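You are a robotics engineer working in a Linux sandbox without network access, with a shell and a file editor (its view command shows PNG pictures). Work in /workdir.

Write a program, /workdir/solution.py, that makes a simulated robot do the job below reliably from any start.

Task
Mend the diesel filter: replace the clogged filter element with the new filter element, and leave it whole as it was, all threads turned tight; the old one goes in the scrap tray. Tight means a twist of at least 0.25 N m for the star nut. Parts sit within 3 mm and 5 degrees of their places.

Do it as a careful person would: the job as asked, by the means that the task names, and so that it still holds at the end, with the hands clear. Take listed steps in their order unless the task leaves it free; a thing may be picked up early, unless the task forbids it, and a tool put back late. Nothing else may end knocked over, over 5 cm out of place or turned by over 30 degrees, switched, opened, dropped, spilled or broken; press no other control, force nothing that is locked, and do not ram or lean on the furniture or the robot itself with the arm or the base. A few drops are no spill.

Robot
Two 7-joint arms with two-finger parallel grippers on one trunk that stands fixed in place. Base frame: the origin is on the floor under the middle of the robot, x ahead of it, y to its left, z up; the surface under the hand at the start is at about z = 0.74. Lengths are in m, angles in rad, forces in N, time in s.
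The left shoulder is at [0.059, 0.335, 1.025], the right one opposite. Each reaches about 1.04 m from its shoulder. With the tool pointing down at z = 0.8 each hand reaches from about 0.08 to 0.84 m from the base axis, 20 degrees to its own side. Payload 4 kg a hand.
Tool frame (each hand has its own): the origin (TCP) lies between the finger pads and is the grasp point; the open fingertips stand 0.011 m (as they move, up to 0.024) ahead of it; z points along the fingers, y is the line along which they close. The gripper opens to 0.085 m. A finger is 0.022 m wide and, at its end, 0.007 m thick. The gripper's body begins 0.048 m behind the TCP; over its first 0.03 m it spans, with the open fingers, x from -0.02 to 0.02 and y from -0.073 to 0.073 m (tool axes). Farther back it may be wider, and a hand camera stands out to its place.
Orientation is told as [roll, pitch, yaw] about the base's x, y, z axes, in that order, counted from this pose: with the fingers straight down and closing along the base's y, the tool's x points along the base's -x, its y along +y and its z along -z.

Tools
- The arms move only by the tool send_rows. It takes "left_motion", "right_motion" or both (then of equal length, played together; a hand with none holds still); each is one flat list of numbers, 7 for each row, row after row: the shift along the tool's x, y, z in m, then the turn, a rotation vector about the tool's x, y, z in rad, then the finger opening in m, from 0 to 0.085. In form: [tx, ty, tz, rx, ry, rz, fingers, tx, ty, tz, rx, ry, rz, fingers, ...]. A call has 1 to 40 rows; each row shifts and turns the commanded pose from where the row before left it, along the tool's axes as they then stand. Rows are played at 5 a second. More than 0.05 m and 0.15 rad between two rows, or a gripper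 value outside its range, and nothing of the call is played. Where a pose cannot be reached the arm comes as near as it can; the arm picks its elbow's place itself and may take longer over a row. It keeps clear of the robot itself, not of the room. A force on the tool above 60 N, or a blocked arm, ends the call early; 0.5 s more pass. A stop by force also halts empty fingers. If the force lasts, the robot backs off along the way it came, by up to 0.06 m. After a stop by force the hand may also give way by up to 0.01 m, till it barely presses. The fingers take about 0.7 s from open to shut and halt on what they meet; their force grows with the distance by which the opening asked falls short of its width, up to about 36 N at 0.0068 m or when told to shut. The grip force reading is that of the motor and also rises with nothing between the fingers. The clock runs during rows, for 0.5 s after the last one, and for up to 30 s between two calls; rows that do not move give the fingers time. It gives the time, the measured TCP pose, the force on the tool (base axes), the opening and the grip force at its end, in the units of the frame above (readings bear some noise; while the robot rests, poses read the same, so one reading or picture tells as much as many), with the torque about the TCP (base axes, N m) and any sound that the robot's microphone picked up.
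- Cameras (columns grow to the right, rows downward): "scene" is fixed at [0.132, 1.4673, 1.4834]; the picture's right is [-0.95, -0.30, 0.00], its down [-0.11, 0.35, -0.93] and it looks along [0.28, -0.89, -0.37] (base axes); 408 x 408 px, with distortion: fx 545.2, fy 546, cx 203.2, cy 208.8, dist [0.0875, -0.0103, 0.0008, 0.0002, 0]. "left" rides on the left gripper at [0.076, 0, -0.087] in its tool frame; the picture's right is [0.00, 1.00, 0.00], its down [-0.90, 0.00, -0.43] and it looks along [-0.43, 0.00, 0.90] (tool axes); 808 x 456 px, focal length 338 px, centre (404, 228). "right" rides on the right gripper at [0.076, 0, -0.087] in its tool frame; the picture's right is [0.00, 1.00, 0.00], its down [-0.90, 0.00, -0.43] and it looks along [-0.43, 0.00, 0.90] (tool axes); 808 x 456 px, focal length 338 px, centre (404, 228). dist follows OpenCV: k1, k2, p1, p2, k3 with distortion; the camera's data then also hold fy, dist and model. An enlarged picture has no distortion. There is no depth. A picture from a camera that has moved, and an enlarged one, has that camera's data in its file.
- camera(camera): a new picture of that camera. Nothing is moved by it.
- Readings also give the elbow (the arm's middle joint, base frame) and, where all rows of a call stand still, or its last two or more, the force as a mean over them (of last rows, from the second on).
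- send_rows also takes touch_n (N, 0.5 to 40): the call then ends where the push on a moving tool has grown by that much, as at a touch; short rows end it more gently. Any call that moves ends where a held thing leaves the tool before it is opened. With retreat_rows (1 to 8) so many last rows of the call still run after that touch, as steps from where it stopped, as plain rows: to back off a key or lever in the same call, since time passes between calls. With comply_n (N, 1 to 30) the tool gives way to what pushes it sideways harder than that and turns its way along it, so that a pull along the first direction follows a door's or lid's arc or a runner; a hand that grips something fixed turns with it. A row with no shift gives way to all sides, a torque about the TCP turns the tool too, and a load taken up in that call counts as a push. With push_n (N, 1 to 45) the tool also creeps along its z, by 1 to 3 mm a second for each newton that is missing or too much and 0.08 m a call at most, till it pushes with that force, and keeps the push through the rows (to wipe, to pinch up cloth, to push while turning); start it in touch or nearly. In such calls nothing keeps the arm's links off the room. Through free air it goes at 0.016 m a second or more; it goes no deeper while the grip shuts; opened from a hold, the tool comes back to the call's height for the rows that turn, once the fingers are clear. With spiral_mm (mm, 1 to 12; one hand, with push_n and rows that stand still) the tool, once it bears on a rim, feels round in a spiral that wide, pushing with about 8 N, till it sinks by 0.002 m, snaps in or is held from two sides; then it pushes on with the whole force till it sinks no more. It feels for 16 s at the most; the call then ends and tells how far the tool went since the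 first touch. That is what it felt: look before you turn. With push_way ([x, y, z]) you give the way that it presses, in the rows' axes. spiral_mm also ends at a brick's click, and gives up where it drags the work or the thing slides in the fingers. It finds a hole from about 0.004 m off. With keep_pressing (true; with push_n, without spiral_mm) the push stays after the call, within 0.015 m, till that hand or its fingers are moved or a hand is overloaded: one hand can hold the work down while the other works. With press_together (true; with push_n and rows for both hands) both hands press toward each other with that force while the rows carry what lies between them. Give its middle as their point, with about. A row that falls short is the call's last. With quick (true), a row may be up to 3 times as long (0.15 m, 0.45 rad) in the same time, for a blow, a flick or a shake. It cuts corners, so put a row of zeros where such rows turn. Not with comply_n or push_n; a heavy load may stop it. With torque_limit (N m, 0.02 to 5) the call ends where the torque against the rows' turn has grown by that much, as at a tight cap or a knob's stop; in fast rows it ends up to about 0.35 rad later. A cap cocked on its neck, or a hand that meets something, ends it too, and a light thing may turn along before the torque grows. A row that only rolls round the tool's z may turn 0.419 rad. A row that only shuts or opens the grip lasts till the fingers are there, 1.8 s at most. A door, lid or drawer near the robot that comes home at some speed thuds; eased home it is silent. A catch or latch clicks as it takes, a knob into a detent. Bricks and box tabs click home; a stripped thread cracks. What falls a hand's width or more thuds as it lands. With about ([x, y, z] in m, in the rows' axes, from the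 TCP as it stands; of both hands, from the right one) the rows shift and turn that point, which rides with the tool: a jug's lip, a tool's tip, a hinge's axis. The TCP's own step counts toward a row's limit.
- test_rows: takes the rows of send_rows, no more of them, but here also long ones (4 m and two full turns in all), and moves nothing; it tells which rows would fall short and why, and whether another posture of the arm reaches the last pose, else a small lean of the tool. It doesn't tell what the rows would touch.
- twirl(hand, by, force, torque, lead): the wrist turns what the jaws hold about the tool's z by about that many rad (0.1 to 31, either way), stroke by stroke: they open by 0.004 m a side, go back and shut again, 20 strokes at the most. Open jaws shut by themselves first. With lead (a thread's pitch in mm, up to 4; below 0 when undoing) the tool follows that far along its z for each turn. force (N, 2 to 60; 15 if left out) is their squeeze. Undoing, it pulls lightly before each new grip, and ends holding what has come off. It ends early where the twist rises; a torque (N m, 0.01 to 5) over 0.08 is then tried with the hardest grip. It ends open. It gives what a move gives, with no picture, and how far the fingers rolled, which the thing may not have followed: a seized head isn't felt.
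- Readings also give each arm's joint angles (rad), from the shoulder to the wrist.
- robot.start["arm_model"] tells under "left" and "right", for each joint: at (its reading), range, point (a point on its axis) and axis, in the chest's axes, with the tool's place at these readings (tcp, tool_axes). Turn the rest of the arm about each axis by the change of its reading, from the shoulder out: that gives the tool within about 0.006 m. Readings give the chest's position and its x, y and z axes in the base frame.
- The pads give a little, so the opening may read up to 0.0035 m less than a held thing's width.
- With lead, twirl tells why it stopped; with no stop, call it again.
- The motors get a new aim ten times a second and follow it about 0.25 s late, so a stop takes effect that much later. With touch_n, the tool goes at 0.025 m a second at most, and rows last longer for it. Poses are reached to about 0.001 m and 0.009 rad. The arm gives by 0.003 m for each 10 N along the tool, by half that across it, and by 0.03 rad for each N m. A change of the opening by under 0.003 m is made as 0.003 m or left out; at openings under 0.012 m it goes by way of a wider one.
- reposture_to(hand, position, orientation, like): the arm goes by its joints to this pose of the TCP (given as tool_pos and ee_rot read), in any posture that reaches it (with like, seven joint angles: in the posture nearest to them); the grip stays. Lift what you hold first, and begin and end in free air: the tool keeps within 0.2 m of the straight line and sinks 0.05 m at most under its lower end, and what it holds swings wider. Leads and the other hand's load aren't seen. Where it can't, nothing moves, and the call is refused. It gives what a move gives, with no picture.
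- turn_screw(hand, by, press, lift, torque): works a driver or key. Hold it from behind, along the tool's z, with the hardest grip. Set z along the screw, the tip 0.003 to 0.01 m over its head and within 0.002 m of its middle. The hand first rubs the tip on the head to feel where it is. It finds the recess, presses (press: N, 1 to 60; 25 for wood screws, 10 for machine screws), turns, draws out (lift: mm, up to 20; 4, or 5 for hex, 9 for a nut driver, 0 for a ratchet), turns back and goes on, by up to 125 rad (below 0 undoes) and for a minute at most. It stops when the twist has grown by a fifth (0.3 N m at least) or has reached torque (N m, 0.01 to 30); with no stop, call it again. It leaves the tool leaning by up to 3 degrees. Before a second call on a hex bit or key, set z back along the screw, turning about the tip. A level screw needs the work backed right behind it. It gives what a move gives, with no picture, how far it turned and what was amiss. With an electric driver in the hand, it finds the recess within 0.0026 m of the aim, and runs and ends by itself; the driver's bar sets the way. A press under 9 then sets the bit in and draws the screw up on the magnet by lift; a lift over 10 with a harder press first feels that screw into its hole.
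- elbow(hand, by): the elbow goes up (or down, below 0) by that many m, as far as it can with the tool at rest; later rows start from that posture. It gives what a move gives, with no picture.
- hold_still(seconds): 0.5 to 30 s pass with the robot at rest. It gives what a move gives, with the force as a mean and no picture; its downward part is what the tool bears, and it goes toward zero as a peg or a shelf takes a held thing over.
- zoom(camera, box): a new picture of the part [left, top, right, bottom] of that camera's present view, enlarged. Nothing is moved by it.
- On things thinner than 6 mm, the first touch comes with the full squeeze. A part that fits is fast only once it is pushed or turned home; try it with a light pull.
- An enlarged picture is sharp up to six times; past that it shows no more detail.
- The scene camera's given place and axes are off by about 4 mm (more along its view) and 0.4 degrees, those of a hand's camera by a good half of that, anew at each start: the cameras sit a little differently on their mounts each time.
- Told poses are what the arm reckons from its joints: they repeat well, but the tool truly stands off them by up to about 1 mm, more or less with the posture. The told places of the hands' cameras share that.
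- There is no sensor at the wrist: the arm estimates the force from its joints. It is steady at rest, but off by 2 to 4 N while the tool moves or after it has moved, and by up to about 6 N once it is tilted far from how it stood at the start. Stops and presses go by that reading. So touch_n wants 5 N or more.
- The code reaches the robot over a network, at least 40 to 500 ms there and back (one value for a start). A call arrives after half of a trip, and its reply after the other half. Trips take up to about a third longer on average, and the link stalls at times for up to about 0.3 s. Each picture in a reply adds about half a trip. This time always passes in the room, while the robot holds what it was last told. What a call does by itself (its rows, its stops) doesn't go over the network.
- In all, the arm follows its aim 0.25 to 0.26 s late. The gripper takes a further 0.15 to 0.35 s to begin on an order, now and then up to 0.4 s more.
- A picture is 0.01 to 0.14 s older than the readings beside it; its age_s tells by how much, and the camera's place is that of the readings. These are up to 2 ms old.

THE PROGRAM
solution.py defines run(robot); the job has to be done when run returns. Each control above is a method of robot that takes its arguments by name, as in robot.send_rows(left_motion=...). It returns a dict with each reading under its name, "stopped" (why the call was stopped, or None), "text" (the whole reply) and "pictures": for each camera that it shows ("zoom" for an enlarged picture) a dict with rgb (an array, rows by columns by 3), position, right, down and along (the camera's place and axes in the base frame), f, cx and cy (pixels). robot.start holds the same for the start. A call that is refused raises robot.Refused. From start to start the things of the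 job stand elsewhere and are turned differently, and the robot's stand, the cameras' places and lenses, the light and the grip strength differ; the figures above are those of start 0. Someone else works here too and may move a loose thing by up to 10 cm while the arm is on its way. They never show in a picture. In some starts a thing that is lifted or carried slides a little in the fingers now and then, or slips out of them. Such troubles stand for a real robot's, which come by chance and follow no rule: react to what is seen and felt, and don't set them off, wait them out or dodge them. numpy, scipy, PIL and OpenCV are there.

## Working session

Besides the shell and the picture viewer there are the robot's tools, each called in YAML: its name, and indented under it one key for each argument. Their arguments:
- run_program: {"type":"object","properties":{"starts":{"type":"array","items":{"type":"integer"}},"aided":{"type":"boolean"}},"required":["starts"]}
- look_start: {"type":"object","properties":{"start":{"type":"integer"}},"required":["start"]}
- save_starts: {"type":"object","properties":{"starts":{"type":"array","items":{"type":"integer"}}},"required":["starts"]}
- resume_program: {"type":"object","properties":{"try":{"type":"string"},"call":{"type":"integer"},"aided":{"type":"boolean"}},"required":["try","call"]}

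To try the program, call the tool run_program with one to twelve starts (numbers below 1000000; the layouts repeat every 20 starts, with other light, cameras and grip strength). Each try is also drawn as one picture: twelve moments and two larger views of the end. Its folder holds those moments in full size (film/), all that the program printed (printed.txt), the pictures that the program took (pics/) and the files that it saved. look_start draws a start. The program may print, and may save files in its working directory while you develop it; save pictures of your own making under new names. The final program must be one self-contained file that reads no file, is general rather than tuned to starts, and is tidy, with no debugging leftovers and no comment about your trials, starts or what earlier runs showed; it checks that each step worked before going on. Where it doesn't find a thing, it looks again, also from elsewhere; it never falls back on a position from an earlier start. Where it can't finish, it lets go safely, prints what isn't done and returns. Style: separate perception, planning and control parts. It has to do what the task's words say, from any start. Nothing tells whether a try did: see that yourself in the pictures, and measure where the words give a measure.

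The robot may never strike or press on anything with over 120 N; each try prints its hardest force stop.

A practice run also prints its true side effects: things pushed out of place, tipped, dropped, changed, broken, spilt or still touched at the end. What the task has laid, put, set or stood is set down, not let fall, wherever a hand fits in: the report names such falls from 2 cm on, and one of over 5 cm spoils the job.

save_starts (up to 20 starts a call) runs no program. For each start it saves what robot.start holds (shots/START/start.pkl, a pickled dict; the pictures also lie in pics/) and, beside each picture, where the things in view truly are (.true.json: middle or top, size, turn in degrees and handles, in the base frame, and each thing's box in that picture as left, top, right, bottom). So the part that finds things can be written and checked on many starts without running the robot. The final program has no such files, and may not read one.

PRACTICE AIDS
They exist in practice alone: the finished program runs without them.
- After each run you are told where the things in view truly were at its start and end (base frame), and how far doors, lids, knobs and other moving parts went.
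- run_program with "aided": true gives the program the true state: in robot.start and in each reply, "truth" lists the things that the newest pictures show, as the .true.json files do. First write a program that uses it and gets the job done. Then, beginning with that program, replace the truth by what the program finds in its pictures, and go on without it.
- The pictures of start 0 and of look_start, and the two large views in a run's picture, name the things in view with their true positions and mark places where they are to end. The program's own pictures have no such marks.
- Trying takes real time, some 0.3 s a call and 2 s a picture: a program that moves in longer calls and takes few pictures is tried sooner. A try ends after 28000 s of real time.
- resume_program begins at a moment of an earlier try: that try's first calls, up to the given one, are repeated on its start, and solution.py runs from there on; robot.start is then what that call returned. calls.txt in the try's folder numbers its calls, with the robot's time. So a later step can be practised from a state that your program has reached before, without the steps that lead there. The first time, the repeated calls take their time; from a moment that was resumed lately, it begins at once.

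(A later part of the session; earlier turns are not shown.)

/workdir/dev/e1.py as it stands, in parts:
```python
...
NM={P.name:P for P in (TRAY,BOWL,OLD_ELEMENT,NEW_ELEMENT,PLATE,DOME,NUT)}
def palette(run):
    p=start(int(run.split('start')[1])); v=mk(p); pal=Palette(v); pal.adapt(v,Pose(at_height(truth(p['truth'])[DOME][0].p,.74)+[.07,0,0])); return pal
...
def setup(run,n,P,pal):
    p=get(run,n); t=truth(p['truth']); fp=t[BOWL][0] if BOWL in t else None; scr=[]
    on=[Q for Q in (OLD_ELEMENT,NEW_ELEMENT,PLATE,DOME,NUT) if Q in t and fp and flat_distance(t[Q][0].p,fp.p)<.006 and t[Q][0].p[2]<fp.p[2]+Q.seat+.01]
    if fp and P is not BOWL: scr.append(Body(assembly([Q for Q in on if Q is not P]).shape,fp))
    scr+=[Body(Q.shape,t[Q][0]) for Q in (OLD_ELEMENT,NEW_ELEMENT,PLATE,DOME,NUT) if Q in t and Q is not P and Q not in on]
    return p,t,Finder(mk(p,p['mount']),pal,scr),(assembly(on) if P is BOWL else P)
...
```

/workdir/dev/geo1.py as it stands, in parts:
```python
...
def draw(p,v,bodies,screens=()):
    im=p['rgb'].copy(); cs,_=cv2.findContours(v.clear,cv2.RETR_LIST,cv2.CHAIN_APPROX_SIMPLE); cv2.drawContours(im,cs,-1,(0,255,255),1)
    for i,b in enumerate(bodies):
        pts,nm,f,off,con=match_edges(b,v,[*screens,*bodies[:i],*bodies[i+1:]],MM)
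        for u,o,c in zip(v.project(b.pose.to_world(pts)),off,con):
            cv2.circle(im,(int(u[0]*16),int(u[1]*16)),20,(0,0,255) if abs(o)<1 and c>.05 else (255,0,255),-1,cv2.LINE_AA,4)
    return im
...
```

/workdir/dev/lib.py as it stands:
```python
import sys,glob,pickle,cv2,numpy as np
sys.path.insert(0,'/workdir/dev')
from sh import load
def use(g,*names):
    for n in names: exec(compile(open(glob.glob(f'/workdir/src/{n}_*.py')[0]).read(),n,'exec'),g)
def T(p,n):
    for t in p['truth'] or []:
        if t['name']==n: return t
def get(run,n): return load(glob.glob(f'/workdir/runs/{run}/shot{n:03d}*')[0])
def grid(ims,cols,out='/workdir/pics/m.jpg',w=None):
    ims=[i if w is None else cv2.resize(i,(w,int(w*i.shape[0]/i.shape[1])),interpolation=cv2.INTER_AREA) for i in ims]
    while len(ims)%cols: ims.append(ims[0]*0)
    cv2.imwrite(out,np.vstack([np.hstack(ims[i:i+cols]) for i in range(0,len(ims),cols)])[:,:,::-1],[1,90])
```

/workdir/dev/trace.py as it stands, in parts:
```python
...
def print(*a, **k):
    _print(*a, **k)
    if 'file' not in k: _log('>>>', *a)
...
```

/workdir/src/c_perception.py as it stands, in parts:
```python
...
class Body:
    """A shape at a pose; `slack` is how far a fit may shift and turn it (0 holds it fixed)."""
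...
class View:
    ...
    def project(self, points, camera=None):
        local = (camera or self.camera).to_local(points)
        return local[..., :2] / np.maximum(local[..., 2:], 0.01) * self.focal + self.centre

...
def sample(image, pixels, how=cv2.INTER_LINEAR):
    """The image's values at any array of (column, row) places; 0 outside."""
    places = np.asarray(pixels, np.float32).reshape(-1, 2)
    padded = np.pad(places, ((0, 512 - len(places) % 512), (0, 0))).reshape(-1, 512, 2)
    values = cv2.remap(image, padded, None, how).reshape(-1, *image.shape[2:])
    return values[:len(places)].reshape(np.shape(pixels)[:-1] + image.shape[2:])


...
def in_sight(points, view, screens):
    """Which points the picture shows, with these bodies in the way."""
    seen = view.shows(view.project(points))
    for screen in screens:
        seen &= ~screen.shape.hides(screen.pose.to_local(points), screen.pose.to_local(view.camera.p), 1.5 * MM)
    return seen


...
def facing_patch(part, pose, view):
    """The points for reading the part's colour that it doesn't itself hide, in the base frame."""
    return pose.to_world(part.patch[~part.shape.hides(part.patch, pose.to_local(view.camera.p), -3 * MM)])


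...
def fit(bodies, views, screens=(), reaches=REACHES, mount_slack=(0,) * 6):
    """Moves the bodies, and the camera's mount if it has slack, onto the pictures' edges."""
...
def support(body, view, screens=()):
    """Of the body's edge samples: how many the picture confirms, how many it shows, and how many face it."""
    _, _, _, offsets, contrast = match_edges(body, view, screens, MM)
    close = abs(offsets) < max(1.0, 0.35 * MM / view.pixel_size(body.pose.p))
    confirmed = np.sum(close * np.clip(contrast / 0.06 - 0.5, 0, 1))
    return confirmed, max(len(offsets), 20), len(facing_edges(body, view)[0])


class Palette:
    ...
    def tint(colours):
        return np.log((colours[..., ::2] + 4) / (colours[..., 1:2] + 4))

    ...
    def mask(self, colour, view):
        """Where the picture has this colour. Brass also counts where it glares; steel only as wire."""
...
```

```bash
cd /workdir; head -c 29000 src/f_job.py
```

```text
# ======================================================================================
# The job
# ======================================================================================

ATTEMPTS = 6
HOVER = 60 * MM
CARRY_STEP = 0.042      # per row
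TOUCH = 6.0             # N
NUT_PRESS = 2 * MM      # bearing down on the nut keeps the filter from turning with it
WANTED_TWIST = 0.5      # N m; tight is 0.25, and the reading is coarse
LEAST_TWIST = 0.33
CLOCKWISE, ANTICLOCKWISE = 1, -1


class Mender:
    """Takes the filter apart, changes its element and puts it together, checking each step."""

    def __init__(self, robot):
        self.arm, self.spare_arm = Arm(robot, "left"), Arm(robot, "right")
        self.eye = Eye(robot, self.arm)
        self.scene = None
        self.held, self.in_hand = None, None
        self.lost = {}
        self.idle_twists = [0.0]    # what the arm reads after turning a nut that runs freely

    def steps(self):
        return [("find the filter, the new element and the tray", self.survey),
                ("take off the star nut", lambda: self.take_off(NUT)),
                ("take off the dome", lambda: self.take_off(DOME)),
                ("take off the pressure plate with its spring", lambda: self.take_off(PLATE)),
                ("put the clogged element in the scrap tray", self.scrap),
                ("fit the new element", lambda: self.put_on(NEW_ELEMENT)),
                ("fit the pressure plate", lambda: self.put_on(PLATE)),
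                ("see that the spring sits on the pressure plate", self.fit_spring),
                ("fit the dome", lambda: self.put_on(DOME)),
                ("screw the star nut tight", self.fasten),
                ("check that the clogged element is still in the tray", self.scrap)]

    def attempt(self, step):
        """Does a step, and begins it anew after a setback."""
        reason = None
        if self.scene:
            self.scene.obstacles.clear()
        for _ in range(ATTEMPTS):
            try:
                if reason is not None:
                    print(f"Trying again: {reason}.")
                    self.regroup()
                return step()
            except Setback as setback:
                reason = setback
        raise Unfinished(reason)

    def regroup(self):
        """Gets the hand clear after a setback. A loose part that is still held stays in it."""
        if self.carries():
            return self.arm.rise_to(self.safe_height)
        if self.held is not None:
            self.lost[self.held] = self.foot
        self.held = None
        self.arm.set_fingers(FULL_OPENING)
        self.arm.wait(1.0)
        self.arm.rise_to(self.safe_height)
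        self.arm.unwind()
        if self.lost:
            self.follow_filter()
        for part, near in list(self.lost.items()):
            self.search(part, near)
            del self.lost[part]
            for other, pose in self.scene.loose(but=part):
                if flat_distance(pose.p, self.scene.places[part].p) < 0.15:
                    self.sight(other)

    def withdraw(self):
        """Sets down what is held, if that can be done, and takes the hand up and away."""
        try:
            if self.carries():
                self.attempt(self.park)
        finally:
            if self.carries():
                self.arm.feel(self.arm.aim.shifted(-0.25 * UP), TOUCH)
            self.held = None
            self.arm.set_fingers(FULL_OPENING)
            self.arm.rise_to(0.98)
            self.arm.move(within_reach(self.arm.aim.at_height(1.1)))

    # ---- Looking ---------------------------------------------------------------------

    def look(self, part, close_on=None):
        """A Finder for a new picture in which to seek the part, enlarged round a pose if given."""
        screens = self.scene.screens(but=part) if self.scene else []
        if self.held not in (None, part):
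            screens.append(Body(self.held.shape, self.arm.pose @ self.in_hand))
        return self.eye.look(screens, close_on and Body(part.shape, close_on))

    def glance(self, part, radius=12 * MM):
        """Seeks the part close to its known pose and records it. Gives its pose, or None."""
        known = self.scene.places[part]
        pose = self.look(part, known).locate(part, known, radius, NUT.period / 2)
        if pose is not None:
            self.scene.record(part, pose)
        return pose

    def detect(self, finder, part, near, radius, hint=None):
        """The poses that the picture allows for the part, on the stud or loose, the likeliest first."""
        found = finder.locate_loose(part, near, radius, self.scene.floor)
        found.append(hint and finder.locate(part, hint, 6 * MM, 0.15))
        if part.seat and flat_distance(near, self.scene.filter.p) < radius:
            for lift in np.arange(0, BOWL.height - part.seat, 7.5 * MM):
                pose = finder.locate(part, self.scene.seat(part).shifted(lift * UP), 4 * MM, TURN)
                if pose is not None and flat_distance(pose.p, self.scene.filter.p) < 4 * MM:
                    found.append(pose)
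        return finder.ranked(part, found, lambda pose: self.scene.credit(part, pose))

    def scan(self, part, near, radius):
        """Seeks the part round this place, makes sure by an enlarged picture and records it."""
        for guess in self.detect(self.look(part), part, near, radius)[:3]:
            for pose in self.detect(self.look(part, guess), part, part.middle(guess), 25 * MM, guess):
                self.scene.record(part, pose)
                return pose
        return None

    def tour(self, near):
        """Takes the camera to one viewpoint after another: round this place, then over the bench."""
        for point in ([] if near is None else [near]) + sweep_points():
            for tool in viewpoints(point):
                if self.held is not None:
                    tool = within_reach(Pose(tool.p, rotation((tool.yaw - self.arm.aim.yaw) * UP) @ self.arm.aim.R))
                self.arm.travel(tool, self.safe_height)
                yield point

    def search(self, part, near):
        """Looks for a part from elsewhere, and records it."""
        if not any(self.scan(part, point, 0.25) for point in self.tour(near)):
            raise Unfinished(f"the {part.name} was not found")

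    def sight(self, part):
        """Updates a part's pose: from where the hand is if it can, else from elsewhere."""
        if self.glance(part) is not None:
            return
        if part in self.scene.mounted:
            self.sight_filter()
        if self.scan(part, self.scene.places[part].p, 0.14) is None:
            self.search(part, self.scene.places[part].p)

    def sight_filter(self):
        """Updates the filter's pose. Tells whether it still stood about where it was."""
        whole, known = assembly(self.scene.mounted), self.scene.filter
        pose = self.look(BOWL, known).locate(whole, known, 12 * MM, 0.3)
        pose = pose or self.look(BOWL).locate(whole, known, 0.14, TURN)
        self.scene.move_filter(pose or self.search_filter(whole, known.p))
        return pose is not None and flat_distance(pose.p, known.p) < 12 * MM

    def follow_filter(self):
        """Looks whether the filter was pushed along, and updates its pose if so."""
        known = self.scene.filter
        self.arm.travel(next(viewpoints(known.p)), self.safe_height)
        pose = self.look(BOWL, known).locate(assembly(self.scene.mounted), known, 60 * MM, 0.5)
        if pose is not None and flat_distance(pose.p, known.p) > 3 * MM:
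            self.scene.move_filter(pose)

    def filter_in_place(self):
        """Whether the base plate's colour shows where it was, as far as that is in sight."""
        seen, blue = self.look(BOWL).share("blue", self.scene.filter.to_world(BOWL.patch))
        return blue >= 0.6 * seen - 0.05

    def search_filter(self, whole, near):
        for point in self.tour(near):
            pose = self.look(BOWL).locate(whole, Pose(at_height(point, BOARD_TOP)), 0.3, TURN)
            if pose is not None:
                return pose
        raise Unfinished("the filter was not found")

    def sight_held(self):
        """Measures how the held part lies in the fingers."""
        tool = self.arm.pose
        guess = tool @ self.in_hand
        finder = self.eye.look(close_on=Body(self.held.shape, guess))
        pose = finder.locate_held(self.held, guess, tool.R[:, 1])
        if pose is not None:
            self.in_hand = tool.inverse() @ pose
        elif not self.grips(self.held):
            raise Setback(f"the {self.held.name} is no longer in the fingers")

    def survey(self):
        first = Finder(self.eye.first, self.eye.palette)
        self.arm.unwind()
        self.spare_arm.unwind()
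        if self.scene is None:
            whole = assembly([OLD_ELEMENT, PLATE, DOME, NUT])
            pose = first.locate(whole, Pose(at_height(sweep_points()[0], BOARD_TOP)), 0.45, TURN)
            self.scene = Scene((pose or self.search_filter(whole, None)).at_height(BOARD_TOP))
            self.spare_arm.move(aside_pose(self.scene, self.spare_arm.turn))
        scene = self.scene
        self.calibrate()
        self.find_board(first)
        for part in (NEW_ELEMENT, TRAY):
            first.screens = scene.screens(but=part)
            poses = self.detect(first, part, scene.filter.p, 0.42)
            if poses:
                scene.record(part, poses[0])
            else:
                self.search(part, scene.filter.p)

    def calibrate(self):
        scene, sightings = self.scene, []
        for tool in calibration_poses(scene):
            self.arm.travel(tool, self.safe_height)
            finder = self.look(BOWL, scene.filter)
            pose = finder.locate(assembly(scene.mounted), scene.filter, 25 * MM, 0.1)
            if pose is None:
                self.sight_filter()
                raise Setback("the filter wasn't where it was seen")
            sightings.append((finder, pose))
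        scene.move_filter(self.eye.calibrate(sightings, scene.mounted, BOARD_TOP))

    def find_board(self, first):
        guess = self.scene.filter.at_height(BENCH_HEIGHT)
        for finder in chain([first], self.overviews()):
            self.scene.board = finder.locate(BOARD, guess, 0.18, 0.08)
            if self.scene.board is not None:
                return self.eye.palette.adapt(finder.view, self.scene.board)
        raise Unfinished("the board under the filter was not found")

    def overviews(self):
        """New pictures of the filter's surroundings, for as long as more are asked for."""
        return (self.look(BOARD) for _ in self.tour(self.scene.filter.p))

    # ---- Picking up and setting down -------------------------------------------------

    @property
    def safe_height(self):
        """The height of the TCP at which the hand and its load pass over the filter."""
        if self.held is None:
            return 0.97
        return self.scene.stud_tip[2] + self.held.clearance - (self.arm.aim.R @ self.in_hand.p)[2]

    @property
    def foot(self):
        return self.arm.pose.to_world(self.in_hand.p)

    def grips(self, part):
        return self.arm.opening == 0 and abs(self.arm.width - part.grip_width) < 4 * MM

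    def carries(self):
        return self.held is not None and self.grips(self.held) and self.held not in self.scene.mounted

    def hover_over(self, part, wanted_turn):
        """Brings the open hand above the part, following it if it was moved. Gives the wrist's turn."""
        for _ in range(ATTEMPTS):
            expected = self.scene.places[part]
            turn, _ = choose_turn(self.scene, part, expected, wanted_turn)
            self.arm.travel(within_reach(grasp_pose(part, expected, turn).at_height(0.975)), self.safe_height)
            self.arm.set_fingers(open_width(part))
            self.sight(part)
            if np.linalg.norm(self.scene.places[part].p - expected.p) < 12 * MM and self.arm.aim.p[2] < 0.98:
                return turn
        raise Setback(f"the hand didn't get above the {part.name}")

    def approach(self, part, wanted_turn):
        """Hovers over the part, after making it stand where it can be taken. Gives the wrist's turn."""
        for _ in range(ATTEMPTS):
            turn = self.hover_over(part, wanted_turn)
            pose = self.scene.places[part]
            turn, gap = choose_turn(self.scene, part, pose, turn)
            if part in self.scene.mounted or (gap > 0 and pose.lean < 0.1):
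                return turn
            self.stand_up(part)
        raise Unfinished(f"the {part.name} doesn't stand where the hand can take it")

    def lower_to(self, target, allowance, force=TOUCH, step=4 * MM):
        """Lowers the tool gently to this pose. Tells whether it got to within the allowance."""
        for _ in range(4):
            before = self.arm.pose.p[2]
            touched = self.arm.feel(target, force, step)
            reached = self.arm.pose.p[2]
            if not touched or reached < target.p[2] + allowance:
                return True
            if before - reached < 1.5 * MM:
                break
        return False

    def lower_round(self, part, tool):
        """Lowers the open fingers to this pose, and notes where they were if they meet something."""
        if not self.lower_to(tool, 3 * MM):
            tips = self.arm.pose.to_world([(0, side * (self.arm.width / 2 + 3 * MM), 10 * MM) for side in (1, -1)])
            self.scene.obstacles += [(x, y, MM, z) for x, y, z in tips]
            raise Setback(f"the fingers met something on the way to the {part.name}")

    def grasp(self, part, wanted_turn):
        """Lowers the open fingers round the part, centres them by a last look and shuts them."""
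        turn = self.approach(part, wanted_turn)
        tool = grasp_pose(part, self.scene.places[part], turn)
        self.arm.travel(tool.at_height(np.clip(tool.p[2] + 30 * MM, 0.86, self.arm.aim.p[2])), self.safe_height, 0.025)
        self.lower_round(part, tool)
        pose = self.glance(part, 8 * MM)
        if pose is None:
            raise Setback(f"the {part.name} isn't between the fingers")
        self.arm.move(grasp_pose(part, pose, self.arm.turn))
        self.shut_on(part)
        self.held, self.in_hand = part, pose_in_hand(part, pose, self.arm.pose)

    def shut_on(self, part):
        self.arm.set_fingers(0.0)
        if not self.grips(part):
            raise Setback(f"the fingers didn't get hold of the {part.name}")

    def pick(self, part, wanted_turn):
        """Takes the part from wherever it is, and lifts it clear."""
        if self.held is part:
            return
        if part is NUT and part in self.scene.mounted:
            self.unscrew()
        else:
            self.grasp(part, wanted_turn)
        on_stud = part in self.scene.mounted
        self.scene.remove(part)
        if on_stud:
            self.draw_off_stud()
        else:
            self.arm.move(self.arm.aim.shifted(20 * MM * UP), step=0.01)
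        if not self.grips(part):
            raise Setback(f"the {part.name} didn't come up with the hand")

    def draw_off_stud(self):
        clear = self.arm.aim.at_height(self.safe_height)
        for _ in range(3):
            if not self.arm.feel(clear, 2 * TOUCH, step=5 * MM):
                return
        self.scene.record(self.held, self.arm.pose @ self.in_hand)
        raise Setback(f"the {self.held.name} stuck on the stud")

    def release(self):
        self.arm.set_fingers(open_width(self.held))
        self.held = None

    def carry(self, foot, turn):
        """Brings the held part, upright, to where its foot is at this point."""
        self.arm.travel(carrying_pose(self.held, self.in_hand, foot, turn), self.safe_height, CARRY_STEP)

    def set_down(self, spot, turn):
        """From just above the spot, stands the held part on it. Tells whether the way was free."""
        part = self.held
        self.sight_held()
        self.carry(at_height(spot, self.foot[2]), turn)
        if not self.lower_to(carrying_pose(part, self.in_hand, spot - 15 * MM * UP, turn), 21 * MM):
            return False
        self.scene.record(part, Pose.upright(self.foot, (self.arm.pose @ self.in_hand).yaw))
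        self.release()
        self.arm.move(self.arm.aim.shifted(-HOVER * self.arm.aim.R[:, 2]), step=0.02)
        return True

    def free_spots(self, part):
        for overview in self.overviews():
            spots = parking_spots(self.scene, part, overview)
            if spots:
                return spots
        raise Unfinished(f"no free place was seen for the {part.name}")

    def park(self, spot=None):
        """Stands the held part on this spot, or on one that it looks for."""
        part = self.held
        if part is None:
            return
        spot = self.free_spots(part)[0] if spot is None else spot
        turn, _ = choose_turn(self.scene, part, Pose(spot), self.arm.turn)
        self.carry(spot + 25 * MM * UP, turn)
        if not self.set_down(spot, turn):
            self.scene.obstacles.append((*spot[:2], 30 * MM, self.foot[2]))
            raise Setback(f"something was in the way of the {part.name}")
        self.sight(part)

    def take_off(self, part):
        if part in self.scene.mounted or self.held is part:
            spot = self.free_spots(part)[0]
            self.pick(part, choose_turn(self.scene, part, Pose(spot), 0.0)[0])
            self.park(spot)

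    def scrap(self):
        """Stands the clogged element in the tray, unless it is seen there."""
        scene = self.scene
        if self.held is None:
            self.arm.travel(next(viewpoints(scene.places[TRAY].p)), self.safe_height)
            self.sight(TRAY)
            if OLD_ELEMENT not in scene.mounted and self.is_scrapped():
                return
        self.pick(OLD_ELEMENT, TRAY_TURN)
        for _ in range(3):
            self.carry(scrap_spot(scene) + 45 * MM * UP, TRAY_TURN)
            self.sight(TRAY)
            if flat_distance(scrap_spot(scene), self.foot) < 15 * MM:
                break
        else:
            raise Setback("the clogged element didn't get above the tray")
        if not self.set_down(scrap_spot(scene), TRAY_TURN):
            raise Setback("something was in the way over the tray")
        if not self.is_scrapped():
            raise Setback("the clogged element isn't in the tray")

    def is_scrapped(self):
        self.sight(OLD_ELEMENT)
        return self.scene.is_scrapped()

    # ---- Parts that have fallen ------------------------------------------------------

    def stand_up(self, part):
        """Moves a loose part to a free spot and tips it towards upright, then sees how it rests."""
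        spots = self.free_spots(part)
        self.hover_over(part, 0.0)
        grasp, put = self.choose_tipping(part, spots)
        self.arm.set_fingers(open_width(part.fallen))
        self.arm.travel(grasp.shifted(HOVER * UP), TIPPING_HEIGHT)
        self.lower_round(part, grasp)
        self.lost[part] = put.p
        self.scene.remove(part)
        self.shut_on(part.fallen)
        try:
            self.arm.move(grasp.shifted(20 * MM * UP), step=0.01)
            self.arm.travel(put.shifted(25 * MM * UP), TIPPING_HEIGHT)
        finally:
            if self.grips(part.fallen):
                self.lower_to(self.arm.aim.at_height(put.p[2] - 10 * MM), 15 * MM, step=3 * MM)
        self.regroup()

    def choose_tipping(self, part, spots):
        """The best grasp and setting-down pose for tipping the part that the arm can reach."""
        for grasp, puts in islice(tipping_plans(self.scene, part, spots), 40):
            way_in = route(self.arm.aim, grasp, TIPPING_HEIGHT)
            if puts and self.arm.can_move(*way_in):
                for put in puts[:8]:
                    if self.arm.can_move(*way_in, *route(grasp, put, TIPPING_HEIGHT)):
                        return grasp, put
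        raise Unfinished(f"the {part.name} lies where the hand can't take it")

    # ---- Putting parts on the stud ---------------------------------------------------

    def sight_stud(self, part, turn):
        """Measures where the stud is, with the hand turned as it will be for this part."""
        for _ in range(ATTEMPTS):
            self.arm.travel(stud_view(self.scene, part, turn, self.held is not None), self.safe_height)
            if self.sight_filter():
                return
        raise Setback("the filter wasn't found at rest")

    def start_on_stud(self, part, wanted_turn):
        """Fetches the part and lowers it until the stud's tip has entered its hole."""
        turn = wanted_turn
        if self.held is not part:
            turn, _ = choose_turn(self.scene, part, self.scene.places[part], wanted_turn)
        for trial in range(4):
            self.sight_stud(part, turn)
            self.pick(part, turn)
            if self.enter_stud(part, turn, groping=trial > 0) and (trial or self.filter_in_place()):
                return
            self.arm.rise_to(self.safe_height)
        raise Setback(f"the {part.name} didn't go on the stud")

    def enter_stud(self, part, turn, groping):
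        tip = self.scene.stud_tip
        self.carry(tip + part.clearance * UP, turn)
        self.sight_held()
        self.carry(tip + 5 * MM * UP, turn)
        entered = tip - (part.mouth + (1.7 * MM if part is NUT else 6 * MM)) * UP
        target = carrying_pose(part, self.in_hand, entered - 6 * MM * UP, turn)
        if self.lower_to(target, 6 * MM, TOUCH - 1, step=4 * MM if part.mouth else 2 * MM):
            return True
        if groping:
            self.arm.feel_for_hole()
        return self.foot[2] < entered[2]

    def put_on(self, part):
        scene = self.scene
        if not scene.is_seated(part):
            self.start_on_stud(part, 0.0)
            self.lower_to_seat(part)
            scene.record(part, scene.seat(part))
            self.release()
            self.arm.move(self.arm.aim.at_height(0.97), step=0.02)
            self.sight(part)
        if not scene.is_seated(part):
            raise Setback(f"the {part.name} isn't down on its seat")

    def lower_to_seat(self, part):
        """Takes the part down the stud. One that lands on a rim is eased, to centre itself when let go."""
        seated = self.arm.pose.p[2] - self.foot[2] + self.scene.seat(part).p[2]
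        palm_over_stud = self.scene.stud_tip[2] - 45 * MM
        if not self.lower_to(self.arm.aim.at_height(max(seated - 5 * MM, palm_over_stud)), 18 * MM, step=3 * MM):
            raise Setback(f"the {part.name} stuck on the stud")
        if self.arm.pose.p[2] > max(seated, palm_over_stud) + 4 * MM:
            self.arm.move(self.arm.aim.shifted(2 * MM * UP))

    def fit_spring(self):
        """The spring travels on its plate. If it has come off, it is found and put back."""
        if self.held is None and SPRING not in self.scene.places:
            self.hover_over(PLATE, self.arm.turn)
            plate = self.scene.places[PLATE]
            seen, brass = self.look(PLATE, plate).share("brass", plate.to_world(SPRING_COIL))
            if brass < 0.8 * seen:
                return
            self.search(SPRING, plate.p)
        self.put_on(SPRING)
        self.scene.remove(SPRING)

    # ---- The star nut ----------------------------------------------------------------

    @property
    def nut_height(self):
        """How far above its seat the nut was last seen."""
        return self.scene.places[NUT].p[2] - self.scene.seat(NUT).p[2]

    @property
    def nut_axis(self):
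        return self.in_hand.p * [1, 1, 0]

    def grip_nut(self, way):
        """Grips the nut on the stud, with the wrist wound back for a stroke that way."""
        if self.held is NUT and abs(self.in_hand.p[0]) > 2.5 * MM:
            self.release()
        if self.held is not NUT:
            return self.grasp(NUT, way * GRASP_TURN)
        self.arm.set_fingers(open_width(NUT))
        self.arm.roll(-way * NUT.period * ((WRIST_TURN - way * self.arm.turn) // NUT.period), self.nut_axis)
        pose = self.glance(NUT, 8 * MM)
        if pose is None or flat_distance(pose.p, self.foot) > 5 * MM:
            raise Setback("the star nut isn't between the fingers")
        if abs(self.arm.aim.p[2] - pose.p[2] - NUT.grip_height) > 2 * MM:
            self.arm.move(self.arm.aim.at_height(pose.p[2] + NUT.grip_height))
        self.shut_on(NUT)
        self.in_hand.p[2] = self.arm.pose.p[2] - pose.p[2]

    def stroke_left(self, way):
        return min(way * self.arm.turn + WRIST_TURN - 0.15, 4 * NUT.period)

    def turn_nut(self, angle, press=NUT_PRESS, **options):
        """Turns the held nut along its thread, clockwise above 0. Tells whether its twist rose."""
        return self.arm.roll(angle, self.nut_axis, NUT_PITCH * angle / TURN, press, **options)

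    def thread_holds(self):
        """Pulls lightly at the held nut. Tells whether it stayed on the stud."""
        at_rest = self.arm.aim
        holds = self.arm.feel(at_rest.shifted(7 * MM * UP), TOUCH - 1, step=1.5 * MM)
        if holds:
            self.arm.move(at_rest)
        return holds

    def unscrew(self):
        """Turns the nut until it comes off with a light pull, and ends holding it."""
        for _ in range(14):
            self.grip_nut(ANTICLOCKWISE)
            self.turn_nut(-self.stroke_left(ANTICLOCKWISE))
            if self.nut_height > NUT_TRAVEL - 2 * MM and not self.thread_holds():
                return
        raise Unfinished("the star nut didn't come off")

    def fasten(self):
        scene = self.scene
        if NUT not in scene.mounted:
            self.start_on_stud(NUT, GRASP_TURN)
            scene.record(NUT, self.arm.pose @ self.in_hand)
            self.turn_nut(self.stroke_left(CLOCKWISE))
            if not self.thread_holds():
                scene.remove(NUT)
                raise Setback("the star nut didn't catch its thread")
        if not any(self.screw_stroke() for _ in range(16)):
            raise Unfinished("the star nut didn't get tight")
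        self.release()
        self.arm.move(self.arm.aim.shifted(45 * MM * UP), step=0.015)
        self.sight(NUT)
        if not scene.is_seated(NUT):
            raise Unfinished("the star nut is tight before it is down on the dome")

    def screw_stroke(self):
        """One clockwise stroke of the wrist, slow near the seat. Tells whether it left the nut tight."""
        self.grip_nut(CLOCKWISE)
        pace = dict(step=0.135, torque_limit=0.35) if self.nut_height < 2.2 * MM else dict(torque_limit=0.5)
        while self.stroke_left(CLOCKWISE) > 0.1 and self.turn_nut(self.stroke_left(CLOCKWISE), **pace):
            if self.tighten():
                return True
        self.idle_twists.append(self.arm.twist)
        return False

    def tighten(self):
        """Turns on in small steps while the twist rises. Tells whether the nut is tight."""
        self.arm.move(self.arm.aim.at_height(self.arm.aim.p[2] - NUT_PRESS))
        idle, twists = max(np.median(self.idle_twists), 0.0), [0.0]
        while len(twists) < 9 and not (len(twists) > 4 and max(twists[-3:]) < 0.2):
            self.turn_nut(0.04, press=0.0)
            twists.append(self.arm.twist - idle)
            if min(twists[-2:]) > WANTED_TWIST:
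                return True
        self.arm.move(self.arm.aim.shifted(NUT_PRESS * UP))
        return np.mean(twists[-3:]) > LEAST_TWIST


def run(robot):
    mender = Mender(robot)
    steps = mender.steps()
    try:
        while steps:
            mender.attempt(steps[0][1])
            steps.pop(0)
        print("The filter is mended.")
    except (Unfinished, Setback, robot.Refused) as problem:
        print(f"Stopped: {problem}. Not done: {'; '.join(name for name, _ in steps)}.")
    try:
        mender.withdraw()
    except (Unfinished, Setback, robot.Refused) as problem:
        print(f"The hand may not be clear: {problem}.")
```

```bash
cd /workdir; tail -c +29001 src/f_job.py; cat dev/trace.py dev/inject.py; cat dev/e1.py
```

```text
# ---- development tracing ----
import sys as _sys, time as _time, pickle as _pickle, traceback as _tb
_LOG = None; _TR = {}; _N = [0, 0]; _T0 = _time.time(); _SAVE = True; _M = [None]
_NAMES = {'filter dome': 'dome', 'star nut': 'star nut', 'diesel filter bowl': 'filter bowl', 'pressure plate': 'pressure plate',
          'clogged filter element': 'clogged element', 'new filter element': 'new element', 'filter job board': 'board', 'filter scrap': 'scrap tray', 'filter spring': 'spring'}
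def _log(*a): print(*a, file=_LOG, flush=True)
def _f(v, k=1, n=4): return ' '.join(f'{x * k:.{n}f}' for x in v)
def _stack():
    out = []; f = _sys._getframe(2)
    while f:
        n = f.f_code.co_name
        if not n.startswith(('_', '<')) and n not in ('run', 'attempt', 'call') and f.f_globals is globals(): out.append(n)
        f = f.f_back
    return '/'.join(out[::-1])
def _truth(d):
    for t in d.get('truth') or []:
        if t['name'] in _NAMES or 'spring' in t['name']:
            c = t.get('centre', t.get('top')); z = t.get('foot_top_z', [c[2]])[0]
            v = (c[0], c[1], z if t.get('tilt', 0) < 9 else c[2], t['yaw'], t.get('tilt', 0)); n = _NAMES.get(t['name'], t['name'])
            if _TR.get(n) != v: _log('      T', n, *v)
            _TR[n] = v
class _Proxy:
    def __init__(s, r): s.r = r; s.start = r.start; s.Refused = r.Refused; s.last = r.start
    def __getattr__(s, name):
        def call(**kw):
            d = getattr(s.r, name)(**kw); _N[0] += 1
            side = kw.get('hand') or ('right' if 'right_motion' in kw else 'left')
            if name in ('camera', 'zoom'):
                _N[1] += 1; _log(f'{_N[0]} {name} #{_N[1]} {_stack()}'); _truth(d)
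                if _SAVE:
                    p = dict(list(d['pictures'].values())[0]); p['png'] = cv2.imencode('.png', p.pop('rgb'))[1].tobytes(); L = s.last
                    tag = _stack().replace('/look', '').split('/')[-1]
                    p.update(tag=tag, truth=d.get('truth'), tcp=np.array(L['left_tool_pos']), width=L['left_width'], cam=kw['camera'],
                             R=Rotation.from_euler('xyz', L['left_ee_rot']).as_matrix() @ TOOL_DOWN, stack=_stack(),
                             mount=_M[0].eye.mount if _M[0] else None)
                    _pickle.dump(p, open(f'shot{_N[1]:03d}_{tag}.pkl', 'wb'))
                return d
            if name == 'test_rows': _log(f'{_N[0]} test_rows', d['text'][:160].replace(chr(10), ' ')); return d
            s.last = d; m = kw.get(side + '_motion'); o = {k: v for k, v in kw.items() if 'motion' not in k and k != 'about'}
            ex = [l.split('; the commanded')[0] for l in d['text'].split('\n') if l and not l.startswith(('time', 'left_', 'right_', 'chest', 'left joints', 'right joints'))]
            _log(f"{_N[0]} t{d['time']:.0f}/{_time.time() - _T0:.0f} {_stack()} {len(m) // 7 if m else name} {o or ''} p {_f(d[side + '_tool_pos'])} r {_f(d[side + '_ee_rot'], n=3)}"
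                 f" F {_f(d[side + '_ft_force'], n=1)} Mz {d[side + '_moment'][2]} w {d[side + '_width']} j7 {d[side + '_joint angles'][-1]} j13 {d[side + '_joint angles'][0]:.1f} {d[side + '_joint angles'][2]:.1f}", *ex)
            return d
        return call
def _spy(cls, name):
    plain = getattr(cls, name)
    def _spied(s, part, guess, *a, **k):
        t = _time.process_time(); r = plain(s, part, guess, *a, **k); t = _time.process_time() - t
        v = _TR.get(part.name); e = ''
        if r is not None and v: e = 'err ' + _f((r.p if v[4] < 9 else part.middle(r)) - v[:3], 1e3, 1)
        if r is not None or t > 3 or _sys._getframe(1).f_code.co_name not in ('detect', '<listcomp>', 'locate_loose'):
            _log(f'      {name} {part.name} {t:.1f}s', f'NONE near {_f(guess.p)}' if r is None else f'{_f(r.p)} yaw {np.degrees(r.yaw):.1f} lean {np.degrees(r.lean):.1f} moved {_f(r.p - guess.p, 1e3, 1)} m {s.merit(part, r):.0f}', e)
        return r
    setattr(cls, name, _spied)
_spy(Finder, 'locate'); _spy(Finder, 'locate_held')
_share0 = Finder.share
def _share1(s, colour, points):
    r = _share0(s, colour, points)
    if np.ndim(r[0]) == 0: _log('      share', colour, f'{r[0]:.2f} {r[1]:.2f}')
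    return r
Finder.share = _share1
_init = Mender.__init__
def _new_init(s, robot): _init(s, robot); _M[0] = s
Mender.__init__ = _new_init
_run = run; _print = print
def print(*a, **k):
    _print(*a, **k)
    if 'file' not in k: _log('>>>', *a)
def run(robot):
    global _LOG
    _LOG = open('log.txt', 'w'); _N[:] = 0, 0; _TR.clear(); _truth(robot.start)
    try: _run(_Proxy(robot))
    except Exception: print(_tb.format_exc())
    if _M[0]: _log('mount', _f(_M[0].eye.mount, 1e3, 1))

# ---- practice only: lets go of one part in mid-carry, to exercise the recovery ----
_getattr0 = _Proxy.__getattr__
def _getattr1(s, name):
    call = _getattr0(s, name)
    if name != 'send_rows': return call
    def _send(**kw):
        m = kw.get('left_motion'); st = _stack(); M = _M[0]
        key = tuple(np.round(s.start['left_tool_pos'] + s.start['right_tool_pos'], 3).tolist())
        if m and len(m) >= 35 and 'carry/travel' in st and key in _DROPS and M.held is not None:
            word, phase, share = _DROPS[key]
            if word in M.held.name and phase in st:
                del _DROPS[key]
                rows = np.reshape(m, (-1, 7)); j = max(int(len(rows) * share) - 2, 0); rows = rows[:j + 4].copy()
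                rows[j:, 6] = min(M.arm.width + .01, .085); _log('INJECT', M.held.name, j)
                call(left_motion=rows.ravel().tolist())
                d = dict(call(left_motion=[0] * 6 + [0.0])); d['stopped'] = 'the held thing left the tool'
                return d
        return call(**kw)
    return _send
_Proxy.__getattr__ = _getattr1
# replay of the close looks of full runs: margins of detection per part
from ds import *
import re,sys,multiprocessing as mp
NM={P.name:P for P in (TRAY,BOWL,OLD_ELEMENT,NEW_ELEMENT,PLATE,DOME,NUT)}
def palette(run):
    p=start(int(run.split('start')[1])); v=mk(p); pal=Palette(v); pal.adapt(v,Pose(at_height(truth(p['truth'])[DOME][0].p,.74)+[.07,0,0])); return pal
def looks(run):
    L=open(f'/workdir/runs/{run}/log.txt').read().split('\n'); out=[]; cur=None
    for l in L:
        m=re.match(r'\d+ (zoom|camera) #(\d+) (\S+)',l)
        if m: cur=(int(m[2]),m[3]); continue
        m=re.match(r' +locate (.+?) [\d.]+s (NONE near )?(\S+) (\S+) (\S+)',l)
        if m and cur and m[1] in NM and ('glance' in cur[1] or 'sight_filter' in cur[1]): out.append((cur[0],NM[m[1]],np.array([float(x) for x in m.groups()[2:]]),cur[1])); cur=None
    return out
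def setup(run,n,P,pal):
    p=get(run,n); t=truth(p['truth']); fp=t[BOWL][0] if BOWL in t else None; scr=[]
    on=[Q for Q in (OLD_ELEMENT,NEW_ELEMENT,PLATE,DOME,NUT) if Q in t and fp and flat_distance(t[Q][0].p,fp.p)<.006 and t[Q][0].p[2]<fp.p[2]+Q.seat+.01]
    if fp and P is not BOWL: scr.append(Body(assembly([Q for Q in on if Q is not P]).shape,fp))
    scr+=[Body(Q.shape,t[Q][0]) for Q in (OLD_ELEMENT,NEW_ELEMENT,PLATE,DOME,NUT) if Q in t and Q is not P and Q not in on]
    return p,t,Finder(mk(p,p['mount']),pal,scr),(assembly(on) if P is BOWL else P)
def job(run):
    pal=palette(run); out=[]; seen=set()
    for n,P,g,st in looks(run):
        if P.name.split()[-1] not in sys.argv[1].split(','): continue
        p,t,F,Q=setup(run,n,P,pal); key=(P.name,*np.round(p['tcp'],2),*np.round(p['R'][:,0],1))
        if P not in t or t[P][1]>5 or flat_distance(t[P][0].p,g)>.012 or key in seen: continue
        seen.add(key); T=t[P][0]; G=Pose.upright(T.p+[.002,-.002,0],T.yaw+.2*(P is NUT)); t0=__import__('time').process_time()
        q=F.locate(Q,G,12*MM,.3 if P is BOWL else TURN); ok=q is not None
        if not ok:
            b=Body(Q.shape,T,(.01,.01,.003,0,0,.2*(P.period>0))); fit([b],[F.view],F.screens); q=b.pose
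        c,s,f=support(Body(Q.shape,q),F.view,F.screens); pts=facing_patch(Q,q,F.view); pts=pts[in_sight(pts,F.view,F.screens)]
        col=np.sum(sample(F.mask(P.colour),F.view.project(pts)))/max(len(pts),3)
        out.append((P.name,f'{run[:3]}_{run.split("start")[1]}:{n}',ok,c/s,s/max(f,1),col,(q.p-T.p)*1e3,st.split('/')[-4]))
    return out
if __name__=='__main__':
    runs=sorted(r for r in os.listdir('/workdir/runs') if r[:3] in sys.argv[2].split(','))
    with mp.Pool(2) as pool: R=sum(pool.map(job,runs,1),[])
    for name in NM:
        X=[r for r in R if r[0]==name]
        if not X: continue
        O=[r for r in X if r[2]]; E=np.array([r[6] for r in O])
        print(name,f'{len(O)}/{len(X)} sup',np.percentile([r[3] for r in X],[0,5,25,50]).round(2),'vis',np.percentile([r[4] for r in X],[0,5,50]).round(2),'col',np.percentile([r[5] for r in X],[0,5,50]).round(2),'rms',np.sqrt((E**2).mean(0)).round(1),'max',abs(E).max(0).round(1))
        print('   ','; '.join(f'{r[1]} {"" if r[2] else "MISS "}{r[3]:.2f} v{r[4]:.2f} c{r[5]:.2f}' for r in sorted(X,key=lambda r:(r[2],r[3]))[:7]))
```

```bash
cd /workdir; cp -r src dev/old6; cat dev/ds.py | head -60; cat dev/lg.sh; ls runs | grep ^030; grep -n "stuck" runs/030*43/log.txt
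```

```text
# dataset helpers: truth poses of parts in stored shots, calibrated mounts
from lib import *
import os,json
use(globals(),'a','b','c')
TN={'filter dome':DOME,'star nut':NUT,'diesel filter bowl':BOWL,'pressure plate':PLATE,'clogged filter element':OLD_ELEMENT,'new filter element':NEW_ELEMENT,'filter job board':BOARD,'filter scrap':TRAY}
def truth(ts):
    out={}
    for t in ts or []:
        P=TN.get(t['name'])
        if P is None: continue
        yaw=np.radians(t['yaw']+(90 if P in(BOWL,BOARD,TRAY) else 0))
        out[P]=(Pose.upright(np.array(t['top'])-[0,0,.004] if P is TRAY else at_height(t['centre'],t['foot_top_z'][0]),yaw),t.get('tilt',0))
    return out
def mk(p,mount=np.zeros(6)): return View(p,Pose(p['tcp'],p['R']),p['width'],mount)
def draw(p,v,bodies,screens=(),txt=''):
    im=p['rgb'].copy(); cs,_=cv2.findContours(v.clear,cv2.RETR_LIST,cv2.CHAIN_APPROX_SIMPLE); cv2.drawContours(im,cs,-1,(0,255,255),1)
    for i,b in enumerate(bodies):
        pts,nm,f,off,con=match_edges(b,v,[*screens,*bodies[:i],*bodies[i+1:]],MM)
        for u,o,c in zip(v.project(b.pose.to_world(pts)),off,con):
            cv2.circle(im,(int(u[0]*16),int(u[1]*16)),20,(0,0,255) if abs(o)<1 and c>.05 else (255,0,255),-1,cv2.LINE_AA,4)
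    cv2.putText(im,txt,(4,20),0,.7,(255,255,0),2)
    return im
RUNS=sorted(r for r in os.listdir('/workdir/runs') if r[:3] in('009','010','011'))
def shots(run): return [load(f) for f in sorted(glob.glob(f'/workdir/runs/{run}/shot*.pkl'))]
def start(n):
    s=pickle.load(open(f'/workdir/shots/{n}/start.pkl','rb')); p=dict(s['pictures']['left'])
    p.update(tcp=s['left_tool_pos'],R=Rotation.from_euler('xyz',s['left_ee_rot']).as_matrix()@TOOL_DOWN,width=s['left_width'],cam='left',tag='start',file=str(n),truth=sum([json.load(open(f))['things'] for f in glob.glob(f'/workdir/shots/{n}/pics/*.true.json')],[]))
    return p
MOUNTS=pickle.load(open('/workdir/dev/mounts.pkl','rb'))
if __name__=='__main__':
    for run in RUNS:
        ps=[p for p in shots(run) if p['tag']=='calib']; vs=[mk(p) for p in ps]; t={}
        for p in ps: t.update(truth(p['truth']))
        B=[Body(P.shape,t[P][0],(.005,.005,.0005,0,0,.05 if P.period else 0)) for P in (BOWL,DOME,NUT)]
        fit(B,vs,reaches=np.array([6,4,3,2,1,.6])*MM,mount_slack=(.003,)*3+(.004,)*3); MOUNTS[run]=vs[0].mount
        print(run,len(ps),np.round(vs[0].mount*1e3,1),[np.round((b.pose.p-t[P][0].p)*1e3,1).tolist() for b,P in zip(B,(BOWL,DOME,NUT))],[round(min(float(support(b,v,[o for o in B if o is not b])[0]) for v in vs),2) for b in B])
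    pickle.dump(MOUNTS,open('/workdir/dev/mounts.pkl','wb'))
#!/bin/bash
# lg.sh RUN from to : compact log between call numbers
awk -v a=$2 -v b=$3 '/^[0-9]+ /{n=$1} n>=a && n<=b' /workdir/runs/$1/log.txt | sed -E 's#/look/look##; s#^([0-9]+ t[0-9]+)/[0-9]+#\1#; s#[a-z_/]*/([a-z_]+/[a-z_]+/[a-z_]+)#\1#; s#0\.([0-9]{3,4})#.\1#g; s#stopped in row ([0-9]+) \(left hand\): #STOP\1 #; s#the force on the tool changed by as much as was asked#touch#; s#\(the readings are from after the stop\)##; s# r (-?\.00[0-9] ){2}# r #; s#^ +#  #' | cut -c1-${4:-190}
030_start40
030_start41
030_start43
030_start45
030_start72
030_start73
030_start74
030_start75
030_start76
030_start77
030_start78
030_start79
295:>>> Trying again: the pressure plate stuck on the stud.
```

```bash
cd /workdir; sed -n 275,312p runs/030_start43/log.txt | sed -E 's#[a-z_/]*/([a-z_]+/[a-z_]+/[a-z_]+)#\1#' | cut -c1-230; cd dev; cat > e14.py <<'E'
from e1 import *
run,n=sys.argv[1],int(sys.argv[2]); P=NM[sys.argv[3]]
pal=palette(run); p,t,F,Q=setup(run,n,P,pal); T=t[P][0]; print(t[P][1],T.p)
b=Body(Q.shape,T,(.01,.01,.003,0,0,0)); fit([b],[F.view],F.screens); q=b.pose
c,s,f=support(Body(Q.shape,q),F.view,F.screens); pts=facing_patch(Q,q,F.view); ok=in_sight(pts,F.view,F.screens); pts=pts[ok]
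print(c,s,f,len(pts),np.mean(sample(F.mask(P.colour),F.view.project(pts))),(q.p-T.p)*1e3)
col=sample(F.view.rgb,F.view.project(pts)); print(np.c_[col,pal.tint(col)-pal.wood].round(2)[::4], np.median(F.view.rgb[...,1]))
cv2.imwrite('/workdir/pics/m.jpg',draw(p,F.view,[b],F.screens)[...,::-1])
E
python3 e14.py 030_start40 36 "clogged element"
```

```text
170 t363/520 grasp/shut_on/set_fingers 1  p 0.3975 0.1399 0.7623 r 0.000 0.002 2.622 F -0.4 0.3 0.6 Mz -0.09 w 0.0473 j7 0.464 j13 0.8 0.3
171 t364/523 start_on_stud/pick/move 4  p 0.3968 0.1399 0.7824 r 0.000 0.002 2.620 F 0.8 0.7 -1.1 Mz -0.07 w 0.0473 j7 0.452 j13 0.8 0.4
172 t367/530 carry/travel/move 11  p 0.5381 0.0202 0.9501 r 0.004 0.007 2.560 F 0.7 -0.4 -1.4 Mz 0.09 w 0.0473 j7 0.241 j13 0.8 0.5
173 zoom #49 enter_stud/sight_held/look
      T pressure plate 0.537 0.021 0.928 -84.0 0
      T spring 0.536 0.021 0.932 -85.0 0
      locate pressure plate 0.2s 0.5373 0.0215 0.9275 yaw 0.1 lean 0.2 moved 0.3 0.7 0.1 m 39 err 0.3 0.5 -0.5
      locate pressure plate 0.1s 0.5356 0.0249 0.9226 yaw 0.1 lean 3.8 moved -1.4 4.1 0.2 m 23 err -1.4 3.9 -5.4
      locate pressure plate 0.1s NONE near 0.5370 0.0208 0.9174 
      locate pressure plate 0.0s 0.5373 0.0215 0.9276 yaw 0.1 lean 0.4 moved 0.0 -0.1 0.0 m 40 err 0.3 0.5 -0.4
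      locate_held pressure plate 0.3s 0.5373 0.0215 0.9276 yaw 0.1 lean 0.4 moved 0.3 0.7 0.1 m 40 err 0.3 0.5 -0.4
174 t369/535 carry/travel/move 2  p 0.5380 0.0195 0.9443 r 0.002 0.005 2.560 F 0.5 -0.3 -0.4 Mz 0.03 w 0.0473 j7 0.239 j13 0.8 0.5
175 t372/544 enter_stud/lower_to/feel 9 {'touch_n': 5.0} p 0.5371 0.0193 0.9282 r 0.002 0.003 2.562 F -0.8 2.3 1.2 Mz 0.09 w 0.0473 j7 0.244 j13 0.8 0.5
176 camera #50 filter_in_place/look/look
      T new element 0.536 0.02 0.778 -105.0 0
      T pressure plate 0.536 0.02 0.906 -84.0 0
      T spring 0.535 0.02 0.91 -85.0 0
      share blue 0.84 0.70
177 t373/552 lower_to_seat/lower_to/feel 18 {'touch_n': 6.0} p 0.5372 0.0197 0.9250 r 0.002 0.005 2.561 F 0.4 -1.7 -1.0 Mz 0.02 w 0.0473 j7 0.246 j13 0.8 0.5 stopped in row 4 (left hand): the force on the tool changed by as much a
178 t375/555 lower_to_seat/lower_to/feel 17 {'touch_n': 6.0} p 0.5372 0.0196 0.9251 r 0.002 0.005 2.561 F 0.0 0.2 -0.8 Mz -0.09 w 0.0473 j7 0.244 j13 0.8 0.5 stopped in row 3 (left hand): the force on the tool changed by as much a
>>> Trying again: the pressure plate stuck on the stud.
179 t376/558 regroup/rise_to/move 2  p 0.5376 0.0198 0.9498 r 0.002 0.005 2.561 F 0.6 -0.6 -0.5 Mz -0.01 w 0.0473 j7 0.232 j13 0.8 0.5
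180 t377/561 sight_stud/travel/move 3  p 0.4993 0.0452 0.9494 r -0.002 0.002 2.562 F 0.2 0.0 -1.1 Mz 0.0 w 0.0473 j7 0.239 j13 0.9 0.5
181 zoom #51 sight_filter/look/look
      T pressure plate 0.498 0.046 0.927 -84.0 0
      T spring 0.497 0.047 0.931 -85.0 0
      locate filter bowl 0.4s 0.5363 0.0210 0.7523 yaw -0.2 lean 0.0 moved -0.3 -0.1 0.3 m 178 err 1.3 1.0 0.3
182 t379/566 carry/travel/move 3  p 0.5378 0.0194 0.9491 r -0.002 0.002 2.562 F -1.1 0.2 -0.5 Mz 0.03 w 0.0473 j7 0.222 j13 0.8 0.5
183 zoom #52 enter_stud/sight_held/look
      T pressure plate 0.536 0.02 0.927 -84.0 0
      T spring 0.535 0.02 0.931 -85.0 0
      locate pressure plate 0.1s 0.5370 0.0209 0.9268 yaw 0.2 lean 0.1 moved 0.0 0.1 0.2 m 38 err 1.0 0.9 -0.2
      locate pressure plate 0.0s 0.5341 0.0209 0.9227 yaw 0.3 lean 4.3 moved -2.9 0.1 1.2 m 34 err -1.9 0.9 -4.3
      locate pressure plate 0.0s NONE near 0.5370 0.0208 0.9166 
      locate pressure plate 0.0s 0.5369 0.0210 0.9267 yaw 0.2 lean 0.1 moved -0.1 0.0 -0.1 m 41 err 0.9 1.0 -0.3
      locate_held pressure plate 0.2s 0.5369 0.0210 0.9267 yaw 0.2 lean 0.1 moved -0.1 0.1 0.1 m 41 err 0.9 1.0 -0.3
184 t381/569 carry/travel/move 2  p 0.5375 0.0193 0.9444 r -0.002 0.002 2.562 F -0.1 0.3 0.3 Mz -0.05 w 0.0473 j7 0.222 j13 0.8 0.5
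185 t383/577 enter_stud/lower_to/feel 9 {'touch_n': 5.0} p 0.5371 0.0193 0.9273 r -0.002 0.002 2.562 F -0.6 -0.1 -0.4 Mz 0.01 w 0.0473 j7 0.229 j13 0.8 0.5
0 [ 0.58  -0.068  0.752]
147.901 171 171 29 0.44827586 [-0.08672029  0.75877682 -0.05086974]
[[ 1.2302e+02  1.1515e+02  9.6360e+01 -1.4000e-01  2.2000e-01]
 [ 1.3368e+02  1.2684e+02  1.0737e+02 -1.5000e-01  2.3000e-01]
 [ 1.1859e+02  1.1159e+02  9.4210e+01 -1.4000e-01  2.3000e-01]
 [ 1.2898e+02  1.2108e+02  9.9880e+01 -1.4000e-01  2.1000e-01]
 [ 1.4091e+02  1.3432e+02  1.1372e+02 -1.5000e-01  2.3000e-01]
 [ 1.3606e+02  1.2913e+02  1.0940e+02 -1.5000e-01  2.4000e-01]
 [ 1.1203e+02  1.0584e+02  8.9150e+01 -1.5000e-01  2.3000e-01]
 [ 1.1709e+02  1.0993e+02  9.1260e+01 -1.4000e-01  2.2000e-01]] 69.66933
```

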